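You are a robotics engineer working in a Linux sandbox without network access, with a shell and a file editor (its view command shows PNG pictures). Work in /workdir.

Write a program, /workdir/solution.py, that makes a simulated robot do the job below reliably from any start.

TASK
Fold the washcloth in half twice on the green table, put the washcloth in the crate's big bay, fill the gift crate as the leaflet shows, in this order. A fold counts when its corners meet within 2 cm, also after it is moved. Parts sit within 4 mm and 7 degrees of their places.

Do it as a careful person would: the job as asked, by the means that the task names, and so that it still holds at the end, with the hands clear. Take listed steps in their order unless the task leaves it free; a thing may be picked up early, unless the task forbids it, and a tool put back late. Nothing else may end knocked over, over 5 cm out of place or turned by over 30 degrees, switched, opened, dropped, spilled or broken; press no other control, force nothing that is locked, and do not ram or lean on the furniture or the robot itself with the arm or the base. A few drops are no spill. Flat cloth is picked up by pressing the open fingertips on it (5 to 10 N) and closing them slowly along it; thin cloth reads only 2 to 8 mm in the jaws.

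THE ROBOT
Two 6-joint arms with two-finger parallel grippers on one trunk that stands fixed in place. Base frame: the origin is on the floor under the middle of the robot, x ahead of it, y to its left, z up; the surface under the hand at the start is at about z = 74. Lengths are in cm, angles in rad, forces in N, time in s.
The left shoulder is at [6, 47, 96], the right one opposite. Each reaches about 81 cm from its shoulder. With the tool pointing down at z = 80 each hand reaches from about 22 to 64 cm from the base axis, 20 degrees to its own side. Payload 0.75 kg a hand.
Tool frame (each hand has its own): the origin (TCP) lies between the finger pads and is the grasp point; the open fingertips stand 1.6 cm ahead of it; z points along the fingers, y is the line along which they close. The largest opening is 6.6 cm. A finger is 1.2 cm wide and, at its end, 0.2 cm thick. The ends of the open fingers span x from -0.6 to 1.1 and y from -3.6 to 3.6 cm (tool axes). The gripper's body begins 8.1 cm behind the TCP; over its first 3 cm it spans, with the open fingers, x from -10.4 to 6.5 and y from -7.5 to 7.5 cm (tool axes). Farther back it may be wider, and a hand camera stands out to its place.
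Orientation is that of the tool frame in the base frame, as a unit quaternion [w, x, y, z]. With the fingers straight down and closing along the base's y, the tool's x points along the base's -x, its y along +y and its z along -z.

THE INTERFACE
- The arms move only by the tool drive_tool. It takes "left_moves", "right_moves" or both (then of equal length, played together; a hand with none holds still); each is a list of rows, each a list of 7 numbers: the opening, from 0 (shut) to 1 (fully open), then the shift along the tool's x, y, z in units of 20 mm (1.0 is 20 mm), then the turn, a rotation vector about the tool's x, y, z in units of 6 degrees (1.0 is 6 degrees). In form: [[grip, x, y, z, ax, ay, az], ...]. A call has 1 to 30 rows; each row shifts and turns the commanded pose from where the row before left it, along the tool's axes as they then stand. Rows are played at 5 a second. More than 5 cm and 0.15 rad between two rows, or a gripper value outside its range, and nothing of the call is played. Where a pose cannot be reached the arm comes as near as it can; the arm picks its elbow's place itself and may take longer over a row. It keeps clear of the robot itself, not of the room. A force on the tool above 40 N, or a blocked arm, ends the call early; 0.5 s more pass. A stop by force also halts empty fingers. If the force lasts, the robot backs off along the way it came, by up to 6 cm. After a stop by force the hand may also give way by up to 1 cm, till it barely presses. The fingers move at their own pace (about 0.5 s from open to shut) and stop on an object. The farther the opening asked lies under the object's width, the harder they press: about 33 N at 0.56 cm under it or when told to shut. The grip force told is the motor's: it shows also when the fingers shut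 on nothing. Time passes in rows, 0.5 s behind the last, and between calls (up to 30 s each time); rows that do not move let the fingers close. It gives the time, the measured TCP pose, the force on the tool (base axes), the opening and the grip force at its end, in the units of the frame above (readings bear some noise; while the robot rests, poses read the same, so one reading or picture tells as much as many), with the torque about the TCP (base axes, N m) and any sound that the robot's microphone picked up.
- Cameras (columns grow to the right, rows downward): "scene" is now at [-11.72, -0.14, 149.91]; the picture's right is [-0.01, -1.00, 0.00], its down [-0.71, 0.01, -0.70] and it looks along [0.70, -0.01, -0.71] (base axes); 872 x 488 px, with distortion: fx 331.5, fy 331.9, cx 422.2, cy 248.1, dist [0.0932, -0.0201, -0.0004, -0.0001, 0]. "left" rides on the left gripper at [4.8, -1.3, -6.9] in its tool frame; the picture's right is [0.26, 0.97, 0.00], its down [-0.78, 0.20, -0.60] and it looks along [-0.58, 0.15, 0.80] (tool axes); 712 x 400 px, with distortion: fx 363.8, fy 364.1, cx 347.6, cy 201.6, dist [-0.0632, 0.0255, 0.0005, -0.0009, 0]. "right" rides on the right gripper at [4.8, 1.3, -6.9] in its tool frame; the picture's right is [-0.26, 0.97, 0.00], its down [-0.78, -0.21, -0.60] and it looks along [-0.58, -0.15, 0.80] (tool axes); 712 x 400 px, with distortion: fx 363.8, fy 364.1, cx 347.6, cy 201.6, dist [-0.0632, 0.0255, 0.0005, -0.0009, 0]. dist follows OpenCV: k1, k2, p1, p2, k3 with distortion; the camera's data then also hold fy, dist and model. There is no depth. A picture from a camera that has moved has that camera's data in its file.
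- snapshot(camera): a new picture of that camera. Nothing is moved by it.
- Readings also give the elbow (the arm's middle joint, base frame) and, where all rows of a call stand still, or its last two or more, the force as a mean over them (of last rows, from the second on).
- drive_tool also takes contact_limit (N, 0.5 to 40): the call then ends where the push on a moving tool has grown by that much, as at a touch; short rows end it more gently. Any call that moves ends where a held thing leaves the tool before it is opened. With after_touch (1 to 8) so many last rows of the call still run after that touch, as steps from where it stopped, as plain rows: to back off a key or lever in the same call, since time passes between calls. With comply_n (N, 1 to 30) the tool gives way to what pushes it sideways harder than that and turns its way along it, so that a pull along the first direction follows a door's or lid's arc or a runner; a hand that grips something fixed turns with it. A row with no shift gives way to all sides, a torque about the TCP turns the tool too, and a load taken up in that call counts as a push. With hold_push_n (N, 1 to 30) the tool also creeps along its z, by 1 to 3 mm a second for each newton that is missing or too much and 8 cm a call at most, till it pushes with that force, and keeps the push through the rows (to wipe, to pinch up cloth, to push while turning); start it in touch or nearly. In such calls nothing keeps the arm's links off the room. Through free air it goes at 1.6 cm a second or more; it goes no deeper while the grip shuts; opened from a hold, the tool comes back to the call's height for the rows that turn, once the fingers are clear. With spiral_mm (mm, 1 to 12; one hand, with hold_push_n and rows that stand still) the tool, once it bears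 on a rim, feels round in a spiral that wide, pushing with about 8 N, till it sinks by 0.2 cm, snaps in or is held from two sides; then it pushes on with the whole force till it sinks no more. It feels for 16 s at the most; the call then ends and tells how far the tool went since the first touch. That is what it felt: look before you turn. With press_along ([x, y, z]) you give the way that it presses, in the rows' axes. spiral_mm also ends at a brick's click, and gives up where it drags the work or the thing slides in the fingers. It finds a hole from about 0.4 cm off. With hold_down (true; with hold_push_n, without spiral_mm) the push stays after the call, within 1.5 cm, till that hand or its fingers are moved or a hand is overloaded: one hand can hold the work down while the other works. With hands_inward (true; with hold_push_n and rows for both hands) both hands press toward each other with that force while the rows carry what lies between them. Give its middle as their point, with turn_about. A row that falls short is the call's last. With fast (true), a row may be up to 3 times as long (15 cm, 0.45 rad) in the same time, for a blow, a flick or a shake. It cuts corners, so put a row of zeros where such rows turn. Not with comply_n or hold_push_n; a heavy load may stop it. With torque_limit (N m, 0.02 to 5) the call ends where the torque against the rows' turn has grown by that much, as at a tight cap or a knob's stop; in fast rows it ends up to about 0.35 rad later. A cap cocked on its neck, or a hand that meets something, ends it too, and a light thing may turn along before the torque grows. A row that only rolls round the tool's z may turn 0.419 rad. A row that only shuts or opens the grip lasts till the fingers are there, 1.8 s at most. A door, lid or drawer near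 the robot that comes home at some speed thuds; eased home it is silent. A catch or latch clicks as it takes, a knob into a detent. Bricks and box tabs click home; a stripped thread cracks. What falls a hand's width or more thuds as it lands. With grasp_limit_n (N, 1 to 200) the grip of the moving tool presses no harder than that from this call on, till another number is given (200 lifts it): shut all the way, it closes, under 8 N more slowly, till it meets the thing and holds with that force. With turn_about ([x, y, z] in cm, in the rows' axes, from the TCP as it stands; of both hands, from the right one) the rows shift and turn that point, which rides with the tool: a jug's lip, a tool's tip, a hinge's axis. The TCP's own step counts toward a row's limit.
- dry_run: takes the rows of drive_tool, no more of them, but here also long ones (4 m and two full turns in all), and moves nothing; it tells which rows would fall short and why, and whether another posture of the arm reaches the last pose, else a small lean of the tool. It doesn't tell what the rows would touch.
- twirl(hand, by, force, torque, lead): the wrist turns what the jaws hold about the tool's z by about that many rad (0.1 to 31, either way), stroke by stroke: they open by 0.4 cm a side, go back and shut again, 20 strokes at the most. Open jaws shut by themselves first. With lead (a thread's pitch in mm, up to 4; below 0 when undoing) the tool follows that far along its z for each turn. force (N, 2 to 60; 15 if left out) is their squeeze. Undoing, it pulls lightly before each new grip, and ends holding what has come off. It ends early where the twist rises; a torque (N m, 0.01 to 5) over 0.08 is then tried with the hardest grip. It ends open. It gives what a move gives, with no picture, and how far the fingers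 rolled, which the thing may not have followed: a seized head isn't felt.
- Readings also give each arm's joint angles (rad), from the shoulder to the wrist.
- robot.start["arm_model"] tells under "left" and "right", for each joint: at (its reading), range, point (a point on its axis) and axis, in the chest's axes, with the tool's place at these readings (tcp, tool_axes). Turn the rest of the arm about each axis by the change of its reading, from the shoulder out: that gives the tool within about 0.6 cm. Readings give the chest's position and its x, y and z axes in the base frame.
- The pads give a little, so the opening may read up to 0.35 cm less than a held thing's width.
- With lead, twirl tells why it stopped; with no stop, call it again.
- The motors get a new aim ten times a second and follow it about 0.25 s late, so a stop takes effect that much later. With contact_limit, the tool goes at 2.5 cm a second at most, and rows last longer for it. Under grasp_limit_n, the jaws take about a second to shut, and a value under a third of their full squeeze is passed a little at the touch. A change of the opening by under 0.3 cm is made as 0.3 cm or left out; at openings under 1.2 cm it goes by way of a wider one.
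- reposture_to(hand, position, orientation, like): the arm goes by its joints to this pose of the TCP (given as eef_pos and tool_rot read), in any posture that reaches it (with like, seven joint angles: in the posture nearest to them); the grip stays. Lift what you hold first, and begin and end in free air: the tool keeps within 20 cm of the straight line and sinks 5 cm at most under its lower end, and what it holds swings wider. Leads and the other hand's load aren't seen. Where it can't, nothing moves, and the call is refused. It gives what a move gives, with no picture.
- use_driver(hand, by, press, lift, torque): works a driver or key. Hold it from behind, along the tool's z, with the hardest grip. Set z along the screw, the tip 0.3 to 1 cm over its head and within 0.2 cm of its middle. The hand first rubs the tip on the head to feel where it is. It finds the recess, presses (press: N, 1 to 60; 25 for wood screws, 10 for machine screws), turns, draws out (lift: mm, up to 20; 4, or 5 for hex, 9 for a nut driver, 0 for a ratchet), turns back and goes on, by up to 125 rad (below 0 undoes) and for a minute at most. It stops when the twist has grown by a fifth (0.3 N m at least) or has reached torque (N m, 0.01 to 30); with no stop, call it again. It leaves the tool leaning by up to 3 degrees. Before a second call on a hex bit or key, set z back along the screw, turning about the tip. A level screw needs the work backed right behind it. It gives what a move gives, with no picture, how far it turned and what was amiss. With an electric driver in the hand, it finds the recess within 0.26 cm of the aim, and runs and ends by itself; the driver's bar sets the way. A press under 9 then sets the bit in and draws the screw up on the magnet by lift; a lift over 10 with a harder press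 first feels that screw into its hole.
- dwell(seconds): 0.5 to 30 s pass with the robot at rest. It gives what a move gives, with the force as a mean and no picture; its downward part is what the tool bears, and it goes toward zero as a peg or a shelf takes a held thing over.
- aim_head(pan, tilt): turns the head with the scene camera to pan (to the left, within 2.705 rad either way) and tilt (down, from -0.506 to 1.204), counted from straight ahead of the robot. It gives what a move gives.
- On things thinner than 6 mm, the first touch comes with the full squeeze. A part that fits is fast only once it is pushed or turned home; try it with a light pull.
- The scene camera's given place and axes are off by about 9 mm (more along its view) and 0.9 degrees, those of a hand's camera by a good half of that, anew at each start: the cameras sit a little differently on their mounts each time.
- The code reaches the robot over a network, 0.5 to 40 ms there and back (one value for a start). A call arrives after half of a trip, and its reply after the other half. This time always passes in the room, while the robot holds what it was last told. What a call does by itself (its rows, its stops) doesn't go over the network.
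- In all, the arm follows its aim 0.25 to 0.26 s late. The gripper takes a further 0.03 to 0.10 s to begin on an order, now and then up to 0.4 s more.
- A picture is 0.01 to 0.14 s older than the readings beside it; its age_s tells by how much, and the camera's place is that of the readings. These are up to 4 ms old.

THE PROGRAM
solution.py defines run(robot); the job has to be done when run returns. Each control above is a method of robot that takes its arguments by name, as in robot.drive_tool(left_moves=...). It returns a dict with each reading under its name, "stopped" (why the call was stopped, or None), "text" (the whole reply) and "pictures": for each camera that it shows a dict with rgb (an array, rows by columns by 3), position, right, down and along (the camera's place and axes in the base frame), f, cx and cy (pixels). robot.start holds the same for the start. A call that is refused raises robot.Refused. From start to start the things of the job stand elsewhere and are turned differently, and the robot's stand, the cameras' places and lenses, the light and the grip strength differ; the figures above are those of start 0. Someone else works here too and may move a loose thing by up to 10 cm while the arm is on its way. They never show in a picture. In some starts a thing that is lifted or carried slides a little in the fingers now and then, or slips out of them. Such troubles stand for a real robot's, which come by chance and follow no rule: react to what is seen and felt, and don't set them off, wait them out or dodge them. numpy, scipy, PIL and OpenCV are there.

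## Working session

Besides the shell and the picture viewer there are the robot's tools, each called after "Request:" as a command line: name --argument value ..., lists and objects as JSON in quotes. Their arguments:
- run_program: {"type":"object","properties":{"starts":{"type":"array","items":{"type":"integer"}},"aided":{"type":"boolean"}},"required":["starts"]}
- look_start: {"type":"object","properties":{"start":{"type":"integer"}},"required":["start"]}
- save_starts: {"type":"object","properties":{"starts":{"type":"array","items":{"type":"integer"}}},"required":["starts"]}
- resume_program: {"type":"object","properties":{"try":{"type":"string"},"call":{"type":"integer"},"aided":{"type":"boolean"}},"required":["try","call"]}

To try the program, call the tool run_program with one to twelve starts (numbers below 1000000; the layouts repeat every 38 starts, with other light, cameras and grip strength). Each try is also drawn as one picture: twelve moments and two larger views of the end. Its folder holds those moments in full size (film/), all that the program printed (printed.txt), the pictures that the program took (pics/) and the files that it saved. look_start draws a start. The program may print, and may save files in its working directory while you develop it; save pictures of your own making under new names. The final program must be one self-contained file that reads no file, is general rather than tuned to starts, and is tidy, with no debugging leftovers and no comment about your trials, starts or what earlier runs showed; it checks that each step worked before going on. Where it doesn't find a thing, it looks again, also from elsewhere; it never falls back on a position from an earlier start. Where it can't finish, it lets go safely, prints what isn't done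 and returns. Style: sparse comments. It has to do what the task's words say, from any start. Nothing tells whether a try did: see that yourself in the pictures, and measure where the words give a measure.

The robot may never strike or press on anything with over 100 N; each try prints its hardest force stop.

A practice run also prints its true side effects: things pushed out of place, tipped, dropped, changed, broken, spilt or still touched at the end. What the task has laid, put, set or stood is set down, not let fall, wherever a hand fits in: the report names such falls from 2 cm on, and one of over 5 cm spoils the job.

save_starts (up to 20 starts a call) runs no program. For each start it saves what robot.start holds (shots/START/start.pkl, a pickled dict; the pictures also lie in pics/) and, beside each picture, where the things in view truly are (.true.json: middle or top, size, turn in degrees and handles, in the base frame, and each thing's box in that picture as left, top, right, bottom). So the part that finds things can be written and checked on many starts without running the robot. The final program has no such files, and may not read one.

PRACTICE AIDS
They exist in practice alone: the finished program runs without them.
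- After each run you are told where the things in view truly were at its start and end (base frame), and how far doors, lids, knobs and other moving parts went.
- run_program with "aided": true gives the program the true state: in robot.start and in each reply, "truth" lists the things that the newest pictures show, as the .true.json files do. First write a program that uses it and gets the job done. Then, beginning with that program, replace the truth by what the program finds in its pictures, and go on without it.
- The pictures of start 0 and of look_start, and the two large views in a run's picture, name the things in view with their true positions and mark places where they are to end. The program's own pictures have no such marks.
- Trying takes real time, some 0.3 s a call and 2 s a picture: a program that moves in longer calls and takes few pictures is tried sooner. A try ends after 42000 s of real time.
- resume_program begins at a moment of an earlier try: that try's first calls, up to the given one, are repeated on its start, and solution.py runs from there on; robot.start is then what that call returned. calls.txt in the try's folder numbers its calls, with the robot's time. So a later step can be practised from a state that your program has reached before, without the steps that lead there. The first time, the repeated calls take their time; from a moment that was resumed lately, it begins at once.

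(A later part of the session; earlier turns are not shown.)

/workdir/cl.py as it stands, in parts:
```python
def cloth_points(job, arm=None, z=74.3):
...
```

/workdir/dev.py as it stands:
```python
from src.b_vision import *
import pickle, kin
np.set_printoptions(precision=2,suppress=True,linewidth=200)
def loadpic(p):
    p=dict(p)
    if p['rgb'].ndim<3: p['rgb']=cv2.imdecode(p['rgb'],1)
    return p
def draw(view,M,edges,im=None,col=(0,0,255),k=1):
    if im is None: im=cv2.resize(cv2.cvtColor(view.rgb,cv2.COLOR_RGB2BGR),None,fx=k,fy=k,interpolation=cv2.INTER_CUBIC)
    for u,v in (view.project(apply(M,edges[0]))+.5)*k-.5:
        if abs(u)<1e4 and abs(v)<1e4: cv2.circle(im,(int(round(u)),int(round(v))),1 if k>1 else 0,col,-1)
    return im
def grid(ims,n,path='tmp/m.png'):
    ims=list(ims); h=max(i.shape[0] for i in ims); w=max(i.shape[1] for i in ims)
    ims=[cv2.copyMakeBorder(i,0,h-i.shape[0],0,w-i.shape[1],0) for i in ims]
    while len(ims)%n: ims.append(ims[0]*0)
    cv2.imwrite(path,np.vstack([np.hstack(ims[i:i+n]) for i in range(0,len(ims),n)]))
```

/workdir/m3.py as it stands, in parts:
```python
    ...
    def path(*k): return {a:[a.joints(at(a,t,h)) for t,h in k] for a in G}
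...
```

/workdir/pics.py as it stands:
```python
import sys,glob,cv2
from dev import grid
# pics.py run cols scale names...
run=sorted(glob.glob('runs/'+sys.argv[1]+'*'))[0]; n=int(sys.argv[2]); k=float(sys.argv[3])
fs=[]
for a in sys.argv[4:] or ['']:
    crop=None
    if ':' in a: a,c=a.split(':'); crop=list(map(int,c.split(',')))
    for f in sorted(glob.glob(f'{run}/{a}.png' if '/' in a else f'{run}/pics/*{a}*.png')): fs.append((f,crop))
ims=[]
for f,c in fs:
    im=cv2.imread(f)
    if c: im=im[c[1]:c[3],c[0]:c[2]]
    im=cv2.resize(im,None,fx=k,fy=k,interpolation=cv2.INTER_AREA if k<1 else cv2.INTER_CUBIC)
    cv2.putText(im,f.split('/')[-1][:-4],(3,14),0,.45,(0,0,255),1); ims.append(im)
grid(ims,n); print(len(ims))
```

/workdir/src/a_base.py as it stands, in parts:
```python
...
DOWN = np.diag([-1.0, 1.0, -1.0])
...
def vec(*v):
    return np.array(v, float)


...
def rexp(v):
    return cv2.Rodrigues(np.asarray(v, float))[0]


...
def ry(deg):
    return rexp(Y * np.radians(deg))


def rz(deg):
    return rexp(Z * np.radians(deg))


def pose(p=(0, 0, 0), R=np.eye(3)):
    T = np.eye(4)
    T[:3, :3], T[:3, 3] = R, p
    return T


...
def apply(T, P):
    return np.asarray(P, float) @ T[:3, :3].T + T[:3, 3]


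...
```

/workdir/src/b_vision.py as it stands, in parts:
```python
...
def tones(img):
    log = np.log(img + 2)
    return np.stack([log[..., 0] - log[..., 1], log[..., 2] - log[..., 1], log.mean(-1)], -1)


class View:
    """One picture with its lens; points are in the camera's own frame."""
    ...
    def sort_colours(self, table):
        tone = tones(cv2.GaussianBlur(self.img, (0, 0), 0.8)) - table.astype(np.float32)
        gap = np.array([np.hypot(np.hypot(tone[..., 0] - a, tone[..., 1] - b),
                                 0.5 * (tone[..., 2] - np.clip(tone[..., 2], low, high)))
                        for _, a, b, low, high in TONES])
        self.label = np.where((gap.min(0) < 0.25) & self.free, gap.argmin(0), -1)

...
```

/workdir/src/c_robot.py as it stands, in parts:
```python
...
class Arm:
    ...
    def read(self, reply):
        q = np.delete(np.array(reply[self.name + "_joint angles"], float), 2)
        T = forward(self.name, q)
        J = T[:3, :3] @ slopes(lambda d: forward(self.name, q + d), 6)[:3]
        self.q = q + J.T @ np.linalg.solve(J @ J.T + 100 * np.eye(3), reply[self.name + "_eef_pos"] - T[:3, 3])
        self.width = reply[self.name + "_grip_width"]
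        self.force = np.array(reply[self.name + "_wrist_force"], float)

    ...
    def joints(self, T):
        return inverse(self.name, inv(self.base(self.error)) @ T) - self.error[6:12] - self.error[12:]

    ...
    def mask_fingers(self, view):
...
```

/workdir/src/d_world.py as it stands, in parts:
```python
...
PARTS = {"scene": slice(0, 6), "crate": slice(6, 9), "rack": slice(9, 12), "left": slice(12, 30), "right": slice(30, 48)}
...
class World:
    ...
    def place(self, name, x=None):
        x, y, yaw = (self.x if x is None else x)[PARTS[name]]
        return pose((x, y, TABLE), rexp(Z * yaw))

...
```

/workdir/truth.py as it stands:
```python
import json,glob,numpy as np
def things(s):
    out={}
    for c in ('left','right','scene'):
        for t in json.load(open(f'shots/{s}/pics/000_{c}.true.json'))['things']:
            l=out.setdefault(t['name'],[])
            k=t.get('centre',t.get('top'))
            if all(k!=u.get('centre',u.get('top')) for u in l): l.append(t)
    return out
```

Request:
resume_program --try "runs/029_start5" --call 37 --aided true

```text
start 5: the program ran to its end; ended at 110 s after 37 calls; force stops 0; side effects: none; picture: runs/030_start5/film.png
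truly, at the start (base frame, cm): washcloth middle [46.5, 0.1, 74.4], its own corners [[31.6, 14.8, 74.3], [31.6, -14.6, 74.3], [60.8, -14.4, 74.4], [61.4, 14.6, 74.3]], 99% lying open; green table top [65.5, -8.0, 74.0], turned -90.0 degrees; crate's big bay top [38.3, -28.3, 74.6], turned -90.0 degrees; long divider middle [40.1, 31.7, 76.5], turned -64.0 degrees; short divider middle [34.6, 32.6, 76.5], turned -64.0 degrees; short divider middle [30.6, 30.7, 76.5], turned -64.0 degrees; gift card middle [37.2, 22.3, 77.2], turned -64.0 degrees; bath oil bottle middle [67.8, -32.3, 78.9], turned -82.0 degrees; bath foam bottle middle [69.7, -42.9, 78.9], turned 36.0 degrees; bath salt jar middle [53.9, -19.5, 77.7], turned -65.0 degrees; body scrub jar middle [54.1, -43.2, 77.7], turned 61.0 degrees; body butter jar middle [64.9, -18.2, 77.2], turned -180.0 degrees; clay mask jar middle [53.9, -28.8, 77.2], turned -22.0 degrees; divider rack middle [36.0, 29.8, 74.7], turned -64.0 degrees; gift crate middle [38.0, -35.0, 76.6], turned -90.0 degrees
truly, at the end (base frame, cm): washcloth middle [39.5, -27.3, 76.0], its own corners [[46.9, -20.3, 74.9], [46.0, -22.4, 76.9], [46.6, -21.0, 76.1], [47.6, -20.1, 75.6]], 26% lying open; green table top [65.5, -8.0, 74.0], turned -90.0 degrees; crate's big bay top [38.3, -28.3, 74.6], turned -90.0 degrees; long divider middle [40.1, 31.7, 76.5], turned -64.0 degrees; short divider middle [34.6, 32.6, 76.5], turned -64.0 degrees; short divider middle [30.6, 30.7, 76.5], turned -64.0 degrees; gift card middle [37.2, 22.3, 77.2], turned -64.0 degrees; bath oil bottle middle [67.8, -32.3, 78.9], turned -82.0 degrees; bath salt jar middle [53.9, -19.5, 77.7], turned -65.0 degrees; body scrub jar middle [54.1, -43.2, 77.7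], turned 61.0 degrees; body butter jar middle [64.9, -18.2, 77.2], turned -180.0 degrees; clay mask jar middle [53.9, -28.8, 77.2], turned -22.0 degrees; gift crate middle [38.0, -35.0, 76.6], turned -90.0 degrees; divider rack middle [36.0, 29.8, 74.7], turned -64.0 degrees
```

```bash
cd /workdir; cut -c1-200 runs/030_start5/log.txt; python3 pics.py 030 2 0.9 left right
```

```text
038 start [[ 45.1  15.2  74.3] [ 44.4 -14.5  74.4] [ 45.1 -13.8  74.9] [ 45.6  15.8  74.9]] 75.70 0.52 max gap 30.33
038 len 29.68 -1.16
038 room 0.48
042 down [0.16 0.18 0.17] [-0.1  0.6  3.6]
043 push [ 0.19  0.21 -0.05] [-1.7 -2.   9.6]
044 shut [38.78 -9.88 74.46] [-2.6 -5.   8.4] 0.86
047 0.66
048 sweep (0) None (([38.51  9.9  76.62] 0.66))
049 over [[45.1 15.2 74.3] [43.5  6.4 76.6] [45.1 11.5 79.7] [45.7 15.7 74.9]] 79.80 0.27 max gap 9.71
049 CHECKPOINT over call 49
050 [38.59 11.73 77.66]
053 fold2 [[45.1 15.2 74.3] [44.8 13.2 76.3] [45.2 14.9 75.5] [45.7 15.7 74.9]] 77.20 0.27 max gap 3.00
056 CHECKPOINT fold2 call 56
057 crease [38.7   0.01  0.  ]
057 room 3.00
061 down [0.03 0.24 0.21] [-0.9 -1.4  3.5]
062 push [ 0.06  0.32 -0.03] [-4.2 -7.3  8. ]
063 shut [39.32  5.86 75.01] [-3.6 -7.9  9.1] 1.33
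066 1.25
067 up [[45.3 15.7 74.3] [45.1 14.1 76.3] [45.4 15.6 75.5] [45.9 16.2 74.9]] 79.80 0.22 max gap 2.65
068 sweep (0) None (([ 39.45 -30.35  76.43] 1.25))
069 in [[ 46.9 -20.3  75. ] [ 45.9 -22.5  77. ] [ 46.5 -21.1  76.1] [ 47.6 -20.2  75.6]] 80.10 0.23 max gap 3.18
072 put [[ 46.9 -20.3  74.9] [ 46.  -22.4  76.9] [ 46.6 -21.   76.1] [ 47.6 -20.1  75.6]] 78.70 0.26 max gap 3.09
4
```

View /workdir/tmp/m.png

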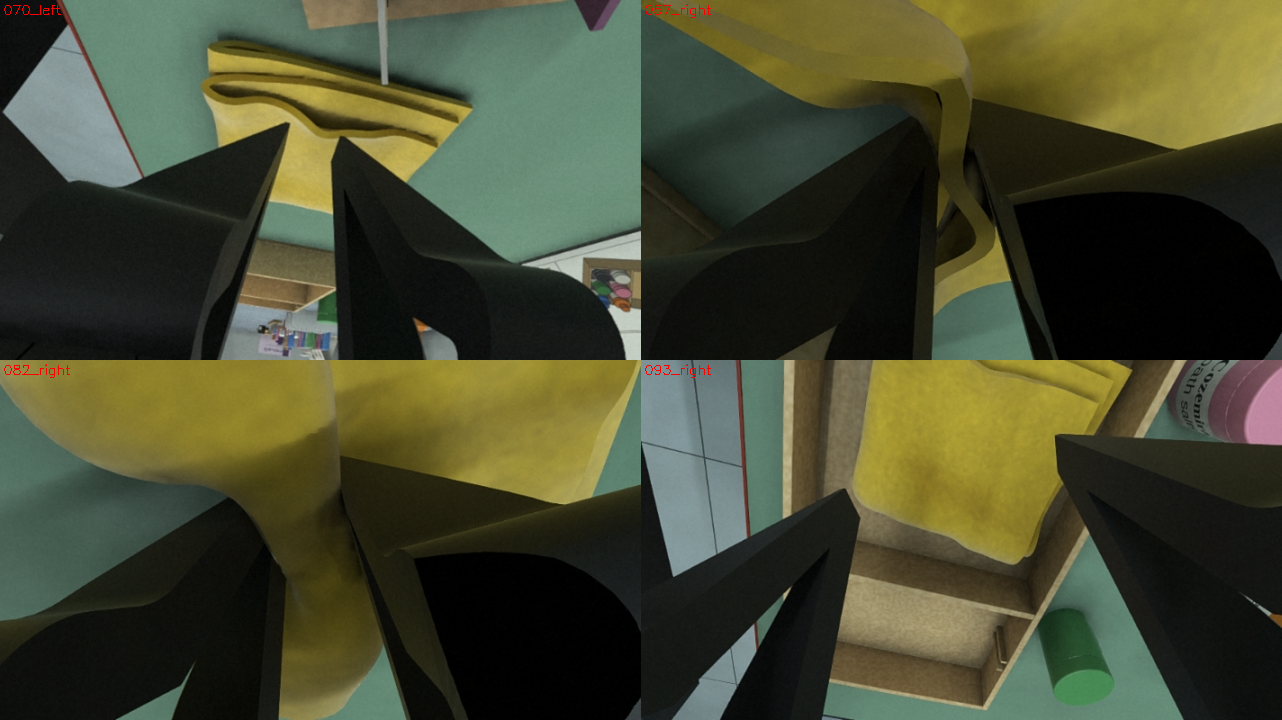

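```bash
cd /workdir
awk '{ if (NR>1) printf "%s %s dt=%.1f real=%.0f | ", $1,$2,$3-t,$4; t=$3 }' runs/030_start5/times.txt; tail -2 runs/030_start5/calls.txt
```

```text
39 drive_tool dt=57.5 real=8 | 40 drive_tool dt=0.7 real=2 | 41 drive_tool dt=0.7 real=2 | 42 drive_tool dt=1.3 real=6 | 43 drive_tool dt=1.1 real=10 | 44 drive_tool dt=3.2 real=38 | 45 snapshot dt=-64.5 real=1 | 46 drive_tool dt=65.7 real=16 | 47 reposture_to dt=0.8 real=9 | 48 drive_tool dt=4.3 real=59 | 49 snapshot dt=-70.8 real=2 | 50 drive_tool dt=72.2 real=17 | 51 drive_tool dt=1.2 real=8 | 52 drive_tool dt=4.0 real=10 | 53 snapshot dt=-77.4 real=2 | 54 drive_tool dt=81.0 real=10 | 55 snapshot dt=-81.0 real=1 | 56 drive_tool dt=84.6 real=10 | 57 snapshot dt=-84.6 real=2 | 58 drive_tool dt=88.7 real=12 | 59 drive_tool dt=0.7 real=3 | 60 drive_tool dt=0.7 real=2 | 61 drive_tool dt=1.6 real=11 | 62 drive_tool dt=1.1 real=10 | 63 drive_tool dt=2.8 real=33 | 64 snapshot dt=-95.6 real=2 | 65 drive_tool dt=96.8 real=18 | 66 reposture_to dt=0.7 real=11 | 67 snapshot dt=-97.5 real=2 | 68 drive_tool dt=103.5 real=95 | 69 snapshot dt=-103.5 real=2 | 70 drive_tool dt=105.6 real=24 | 71 drive_tool dt=1.7 real=5 | 72 snapshot dt=-107.3 real=2 | 73 drive_tool dt=109.5 real=6 | 74 snapshot dt=-109.5 real=1 | 73 109.5 s drive_tool
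74 109.5 s snapshot
```

```bash
cd /workdir; cat > off.py <<'E'
"""offline helpers: a job from a checkpoint or from the truth, pictures from run folders"""
import glob,json,pickle,importlib,sys
import numpy as np,cv2
from truth import things
M=importlib.import_module('src.'+sorted(glob.glob('src/[a-z]_*.py'))[-1][4:-3]); globals().update({k:v for k,v in vars(M).items() if k[0]!='_'})
np.set_printoptions(precision=2,suppress=True,linewidth=200)
class Fake:
    Refused=Exception
    def __init__(s,n=0): s.start=pickle.load(open(f'shots/{n}/start.pkl','rb'))
def rundir(run): return sorted(glob.glob(f'runs/{run}*'))[0]
def from_cp(run,tag,cls=None):
    job=(cls or Setup)(Fake()); d=pickle.load(open(f'{rundir(run)}/cp_{tag}.pkl','rb')); d['body'].pop('robot',None)
    job.__dict__.update(d['job']); job.world.__dict__.update(d['world']); job.body.__dict__.update(d['body'])
    for a,x in zip(job.arms,d['arms']): a.__dict__.update(x); a.error=job.world.x[PARTS[a.name]]
    return job
def pic(path):
    p=json.load(open(path[:-4]+'.json')); p['rgb']=cv2.imread(path)[...,::-1]; return p
def view_of(job,run,name):
    v=View(pic(f'{rundir(run)}/pics/{name}.png')); cam=name.split('_')[1]; v.arm=None if cam=='scene' else getattr(job.body,cam)
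    if v.arm: v.arm.mask_fingers(v)
    v.sort_colours(job.body.tones[cam][0]); return v
NAMES={'orange':'bath oil bottle','blue':'bath foam bottle','pink':'bath salt jar','green':'body scrub jar','white':'body butter jar','black':'clay mask jar'}
def mid(t): return np.array(t.get('centre',t.get('top')))
def from_truth(s,cls=None):
    job=(cls or Setup)(Fake(s)); t=things(s); w=job.world
    yaw=lambda n: np.radians([v for k,v in t[n][0].items() if 'yaw' in k or 'turn' in k][0])
    w.x[PARTS['crate']]=*mid(t['gift crate'][0])[:2],yaw('gift crate')+np.pi/2; w.x[PARTS['crate']][0]+=.3
    w.x[PARTS['rack']]=*mid(t['divider rack'][0])[:2],yaw('divider rack'); w.found={'crate','rack'}
    w.jars={k:vec(*mid(t[n][0])[:2],74) for k,n in NAMES.items() if n in t}
    if 'gift leaflet' in t:
        R=rexp(Z*(yaw('gift leaflet')+np.pi/2)); w.leaflet=pose(vec(*mid(t['gift leaflet'][0])[:2],74)-R@vec(9.7,0,0),R@ry(20))
    for a in job.arms: a.aim=a.q=a.joints(pose((36,45*a.side,101),DOWN))
    return job,t
E
cat > t20.py <<'E'
from off import *
exec(open('cl.py').read())
for run,tag,names in (('025','over',('058_scene','079_scene','092_scene')),('030','over',sorted(n.split('/')[-1][:-4] for n in glob.glob('runs/030_start5/pics/*scene.png'))[1:4])):
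    job=from_cp(run,tag)
    for n in names:
        v=view_of(job,run,n); job.body.look=lambda a=None:v
        P=cloth_points(job,z=75.2)
        print(run,n,'ymin',[round(P[np.abs(P[:,0]-x)<.5,1].min(),1) if (np.abs(P[:,0]-x)<.5).any() else None for x in range(31,46,2)],'ymax',[round(P[np.abs(P[:,0]-x)<.5,1].max(),1) for x in (32,35,38,41)])
print(things(5)['gift leaflet'],things(5)['washcloth'])
for s in range(38):
    job,t=from_truth(s); w=job.world; c=np.array(t['washcloth'][0]['own_corners']).mean(0)
    K=apply(w.place('rack'),[(x,y,0) for x in (-10.4,10.4) for y in (-5.6,5.6)]); k=K[K[:,1].argmin()]
    J=np.array(list(w.jars.values())); J=J[J[:,0]<58]; j=J[J[:,1].argmax()] if len(J) else k*0
    wall=w.x[7]+17.1
    print(s,'cloth',c[:2].round(),'crate x',w.x[6].round(),'wall',wall.round(1),'rack corner',k[:2].round(),'gap',(k[1]-wall).round(),'jar',j[:2].round(),sep=' ',end=' | ' if s%2==0 else '\n')
E
python3 t20.py 2>&1 | cut -c1-330 | sed 's/np.float64//g'
```

```text
025 058_scene ymin [(-14.8), (-15.0), (-15.1), (-15.1), (-15.2), (-15.3), (-15.3), (-10.4)] ymax [(14.6), (14.5), (14.4), (14.4)]
025 079_scene ymin [(1.4), (0.8), (0.6), (0.4), (0.4), (0.5), (0.9), (11.9)] ymax [(14.9), (15.0), (15.0), (15.0)]
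025 092_scene ymin [(1.4), (1.0), (0.7), (0.5), (0.4), (0.4), (0.5), (0.5)] ymax [(14.8), (14.9), (16.3), (16.8)]
030 049_scene ymin [(-13.8), (-14.1), (-14.1), (-14.3), (-14.4), (-14.5), (-14.5), (-13.9)] ymax [(15.3), (15.3), (15.3), (15.4)]
030 063_scene ymin [(1.1), (0.5), (0.4), (0.3), (0.2), (0.4), (10.7), (10.9)] ymax [(15.5), (15.5), (15.5), (15.5)]
030 068_scene ymin [(1.1), (0.5), (0.4), (0.2), (0.0), (-0.0), (-0.0), (-0.1)] ymax [(15.3), (15.3), (15.3), (15.3)]
Traceback (most recent call last):
  File "/workdir/t20.py", line 9, in <module>
    print(things(5)['gift leaflet'],things(5)['washcloth'])
          ~~~~~~~~~^^^^^^^^^^^^^^^^
KeyError: 'gift leaflet'
```

```bash
cd /workdir
sed -i '3,9d' t20.py; python3 t20.py 2>&1 | cut -c1-330 | sed 's/np.float64//g'; python3 -c "
from truth import *
print([s for s in range(38) if 'gift leaflet' in things(s)]); print(things(5)['washcloth'], things(5)['gift crate'], list(things(5)))"
```

```text
Traceback (most recent call last):
  File "/workdir/t20.py", line 4, in <module>
    job,t=from_truth(s); w=job.world; c=np.array(t['washcloth'][0]['own_corners']).mean(0)
          ~~~~~~~~~~^^^
  File "/workdir/off.py", line 27, in from_truth
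    w.x[PARTS['crate']]=*mid(t['gift crate'][0])[:2],yaw('gift crate')+np.pi/2; w.x[PARTS['crate']][0]+=.3
                             ~^^^^^^^^^^^^^^
KeyError: 'gift crate'
[17, 25]
[{'name': 'washcloth', 'centre': [46.5, 0.1, 74.4], 'corners': [[31.6, 14.8, 74.3], [31.6, -14.6, 74.3], [60.8, -14.4, 74.4], [61.4, 14.6, 74.3]], 'top_z': 75.6, 'own_corners': [[31.6, 14.8, 74.3], [31.6, -14.6, 74.3], [60.8, -14.4, 74.4], [61.4, 14.6, 74.3]], 'lies_open': 0.99, 'box': [35, -8, 410, 262]}] [{'name': 'gift crate', 'centre': [38.0, -35.0, 76.6], 'size': [34.2, 21.0, 5.2], 'yaw': -90.0, 'tilt': 0, 'foot_top_z': [74.0, 79.2], 'box': [-21, -4, 23, 119]}] ['washcloth', 'green table', "crate's big bay", 'long divider', 'short divider', 'gift card', 'bath oil bottle', 'bath foam bottle', 'bath salt jar', 'body scrub jar', 'body butter jar', 'clay mask jar', 'divider rack', 'gift crate']
```

```bash
cd /workdir; python3 - <<'E'
s=open('off.py').read()
s=s.replace("""mid(t['gift crate'][0])[:2],yaw('gift crate')+np.pi/2; w.x[PARTS['crate']][0]+=.3""","""(mid(t["crate's big bay"][0])[:2]-(0,6.7)),0""")
s=s.replace("    w.x[PARTS['rack']]=","    if 'divider rack' not in t: t['divider rack']=[dict(t['long divider'][0])]; r=t['divider rack'][0]; r['centre']=mid(r)-rz(r['yaw'])@vec(0,4.5,0)\n    w.x[PARTS['rack']]=")
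open('off.py','w').write(s)
E
python3 t20.py 2>&1 | cut -c1-330 | sed 's/np.float64//g; s/\. / /g; s/\.\]/]/g'
```

```text
0 cloth [48  7] crate x 38.0 wall -12.9 rack corner [40 21] gap 34.0 jar [ 55 -18] | 1 cloth [42  5] crate x 38.0 wall -12.9 rack corner [46 22] gap 35.0 jar [ 55 -48]
2 cloth [45 -4] crate x 38.0 wall -22.9 rack corner [47 21] gap 43.0 jar [ 53 -25] | 3 cloth [48 -4] crate x 38.0 wall -22.9 rack corner [48 21] gap 43.0 jar [ 57 -41]
4 cloth [50 -4] crate x 38.0 wall -22.9 rack corner [40 13] gap 36.0 jar [ 53 -24] | 5 cloth [46  0] crate x 38.0 wall -17.9 rack corner [36 18] gap 36.0 jar [ 54 -20]
6 cloth [45 -4] crate x 38.0 wall -22.9 rack corner [37 15] gap 38.0 jar [ 53 -34] | 7 cloth [44  6] crate x 38.0 wall -12.9 rack corner [38 29] gap 42.0 jar [ 57 -25]
8 cloth [43  6] crate x 38.0 wall -12.9 rack corner [40 26] gap 39.0 jar [ 54 -38] | 9 cloth [52  4] crate x 38.0 wall -12.9 rack corner [35 26] gap 39.0 jar [ 55 -27]
10 cloth [48  7] crate x 38.0 wall -12.9 rack corner [42 21] gap 34.0 jar [ 58 -16] | 11 cloth [46  7] crate x 38.0 wall -12.9 rack corner [25 22] gap 34.0 jar [ 54 -16]
12 cloth [46  5] crate x 38.0 wall -12.9 rack corner [44 31] gap 44.0 jar [ 55 -13] | 13 cloth [52  5] crate x 38.0 wall -12.9 rack corner [40 21] gap 34.0 jar [ 54 -47]
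14 cloth [40  7] crate x 38.0 wall -12.9 rack corner [35 21] gap 34.0 jar [ 53 -21] | 15 cloth [42  5] crate x 38.0 wall -12.9 rack corner [27 22] gap 35.0 jar [ 55 -22]
16 cloth [50  1] crate x 43.0 wall -17.9 rack corner [44 21] gap 39.0 jar [0 0] | 17 cloth [40  4] crate x 38.0 wall -12.9 rack corner [43 27] gap 40.0 jar [ 56 -23]
18 cloth [45  1] crate x 38.0 wall -17.9 rack corner [48 23] gap 41.0 jar [ 54 -23] | 19 cloth [42  6] crate x 38.0 wall -12.9 rack corner [42 23] gap 36.0 jar [ 58 -30]
20 cloth [46  7] crate x 38.0 wall -12.9 rack corner [37 20] gap 33.0 jar [ 56 -28] | 21 cloth [52  7] crate x 38.0 wall -12.9 rack corner [35 23] gap 36.0 jar [ 57 -34]
22 cloth [49 -4] crate x 38.0 wall -22.9 rack corner [36 17] gap 40.0 jar [ 55 -24] | 23 cloth [48  7] crate x 38.0 wall -12.9 rack corner [40 25] gap 38.0 jar [ 58 -16]
24 cloth [49  5] crate x 38.0 wall -12.9 rack corner [40 25] gap 37.0 jar [ 55 -23] | 25 cloth [47 -3] crate x 38.0 wall -22.9 rack corner [36 15] gap 38.0 jar [ 54 -27]
26 cloth [44 -6] crate x 38.0 wall -22.9 rack corner [31 17] gap 40.0 jar [ 56 -50] | 27 cloth [47  7] crate x 38.0 wall -12.9 rack corner [47 21] gap 34.0 jar [ 56 -38]
28 cloth [43  5] crate x 38.0 wall -12.9 rack corner [47 29] gap 42.0 jar [ 57 -14] | 29 cloth [50  6] crate x 38.0 wall -12.9 rack corner [38 24] gap 37.0 jar [ 56 -17]
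30 cloth [45  5] crate x 38.0 wall -12.9 rack corner [37 22] gap 34.0 jar [ 56 -28] | 31 cloth [46  5] crate x 38.0 wall -12.9 rack corner [38 23] gap 36.0 jar [ 55 -15]
32 cloth [48  7] crate x 38.0 wall -12.9 rack corner [35 22] gap 35.0 jar [ 56 -17] | 33 cloth [48  1] crate x 43.0 wall -17.9 rack corner [34 16] gap 34.0 jar [0 0]
34 cloth [44  5] crate x 38.0 wall -12.9 rack corner [50 23] gap 36.0 jar [ 55 -14] | 35 cloth [39 -0] crate x 38.0 wall -17.9 rack corner [34 26] gap 44.0 jar [ 57 -19]
36 cloth [48  5] crate x 38.0 wall -12.9 rack corner [41 25] gap 38.0 jar [ 57 -17] | 37 cloth [51  4] crate x 38.0 wall -12.9 rack corner [46 27] gap 39.0 jar [ 56 -20]
```

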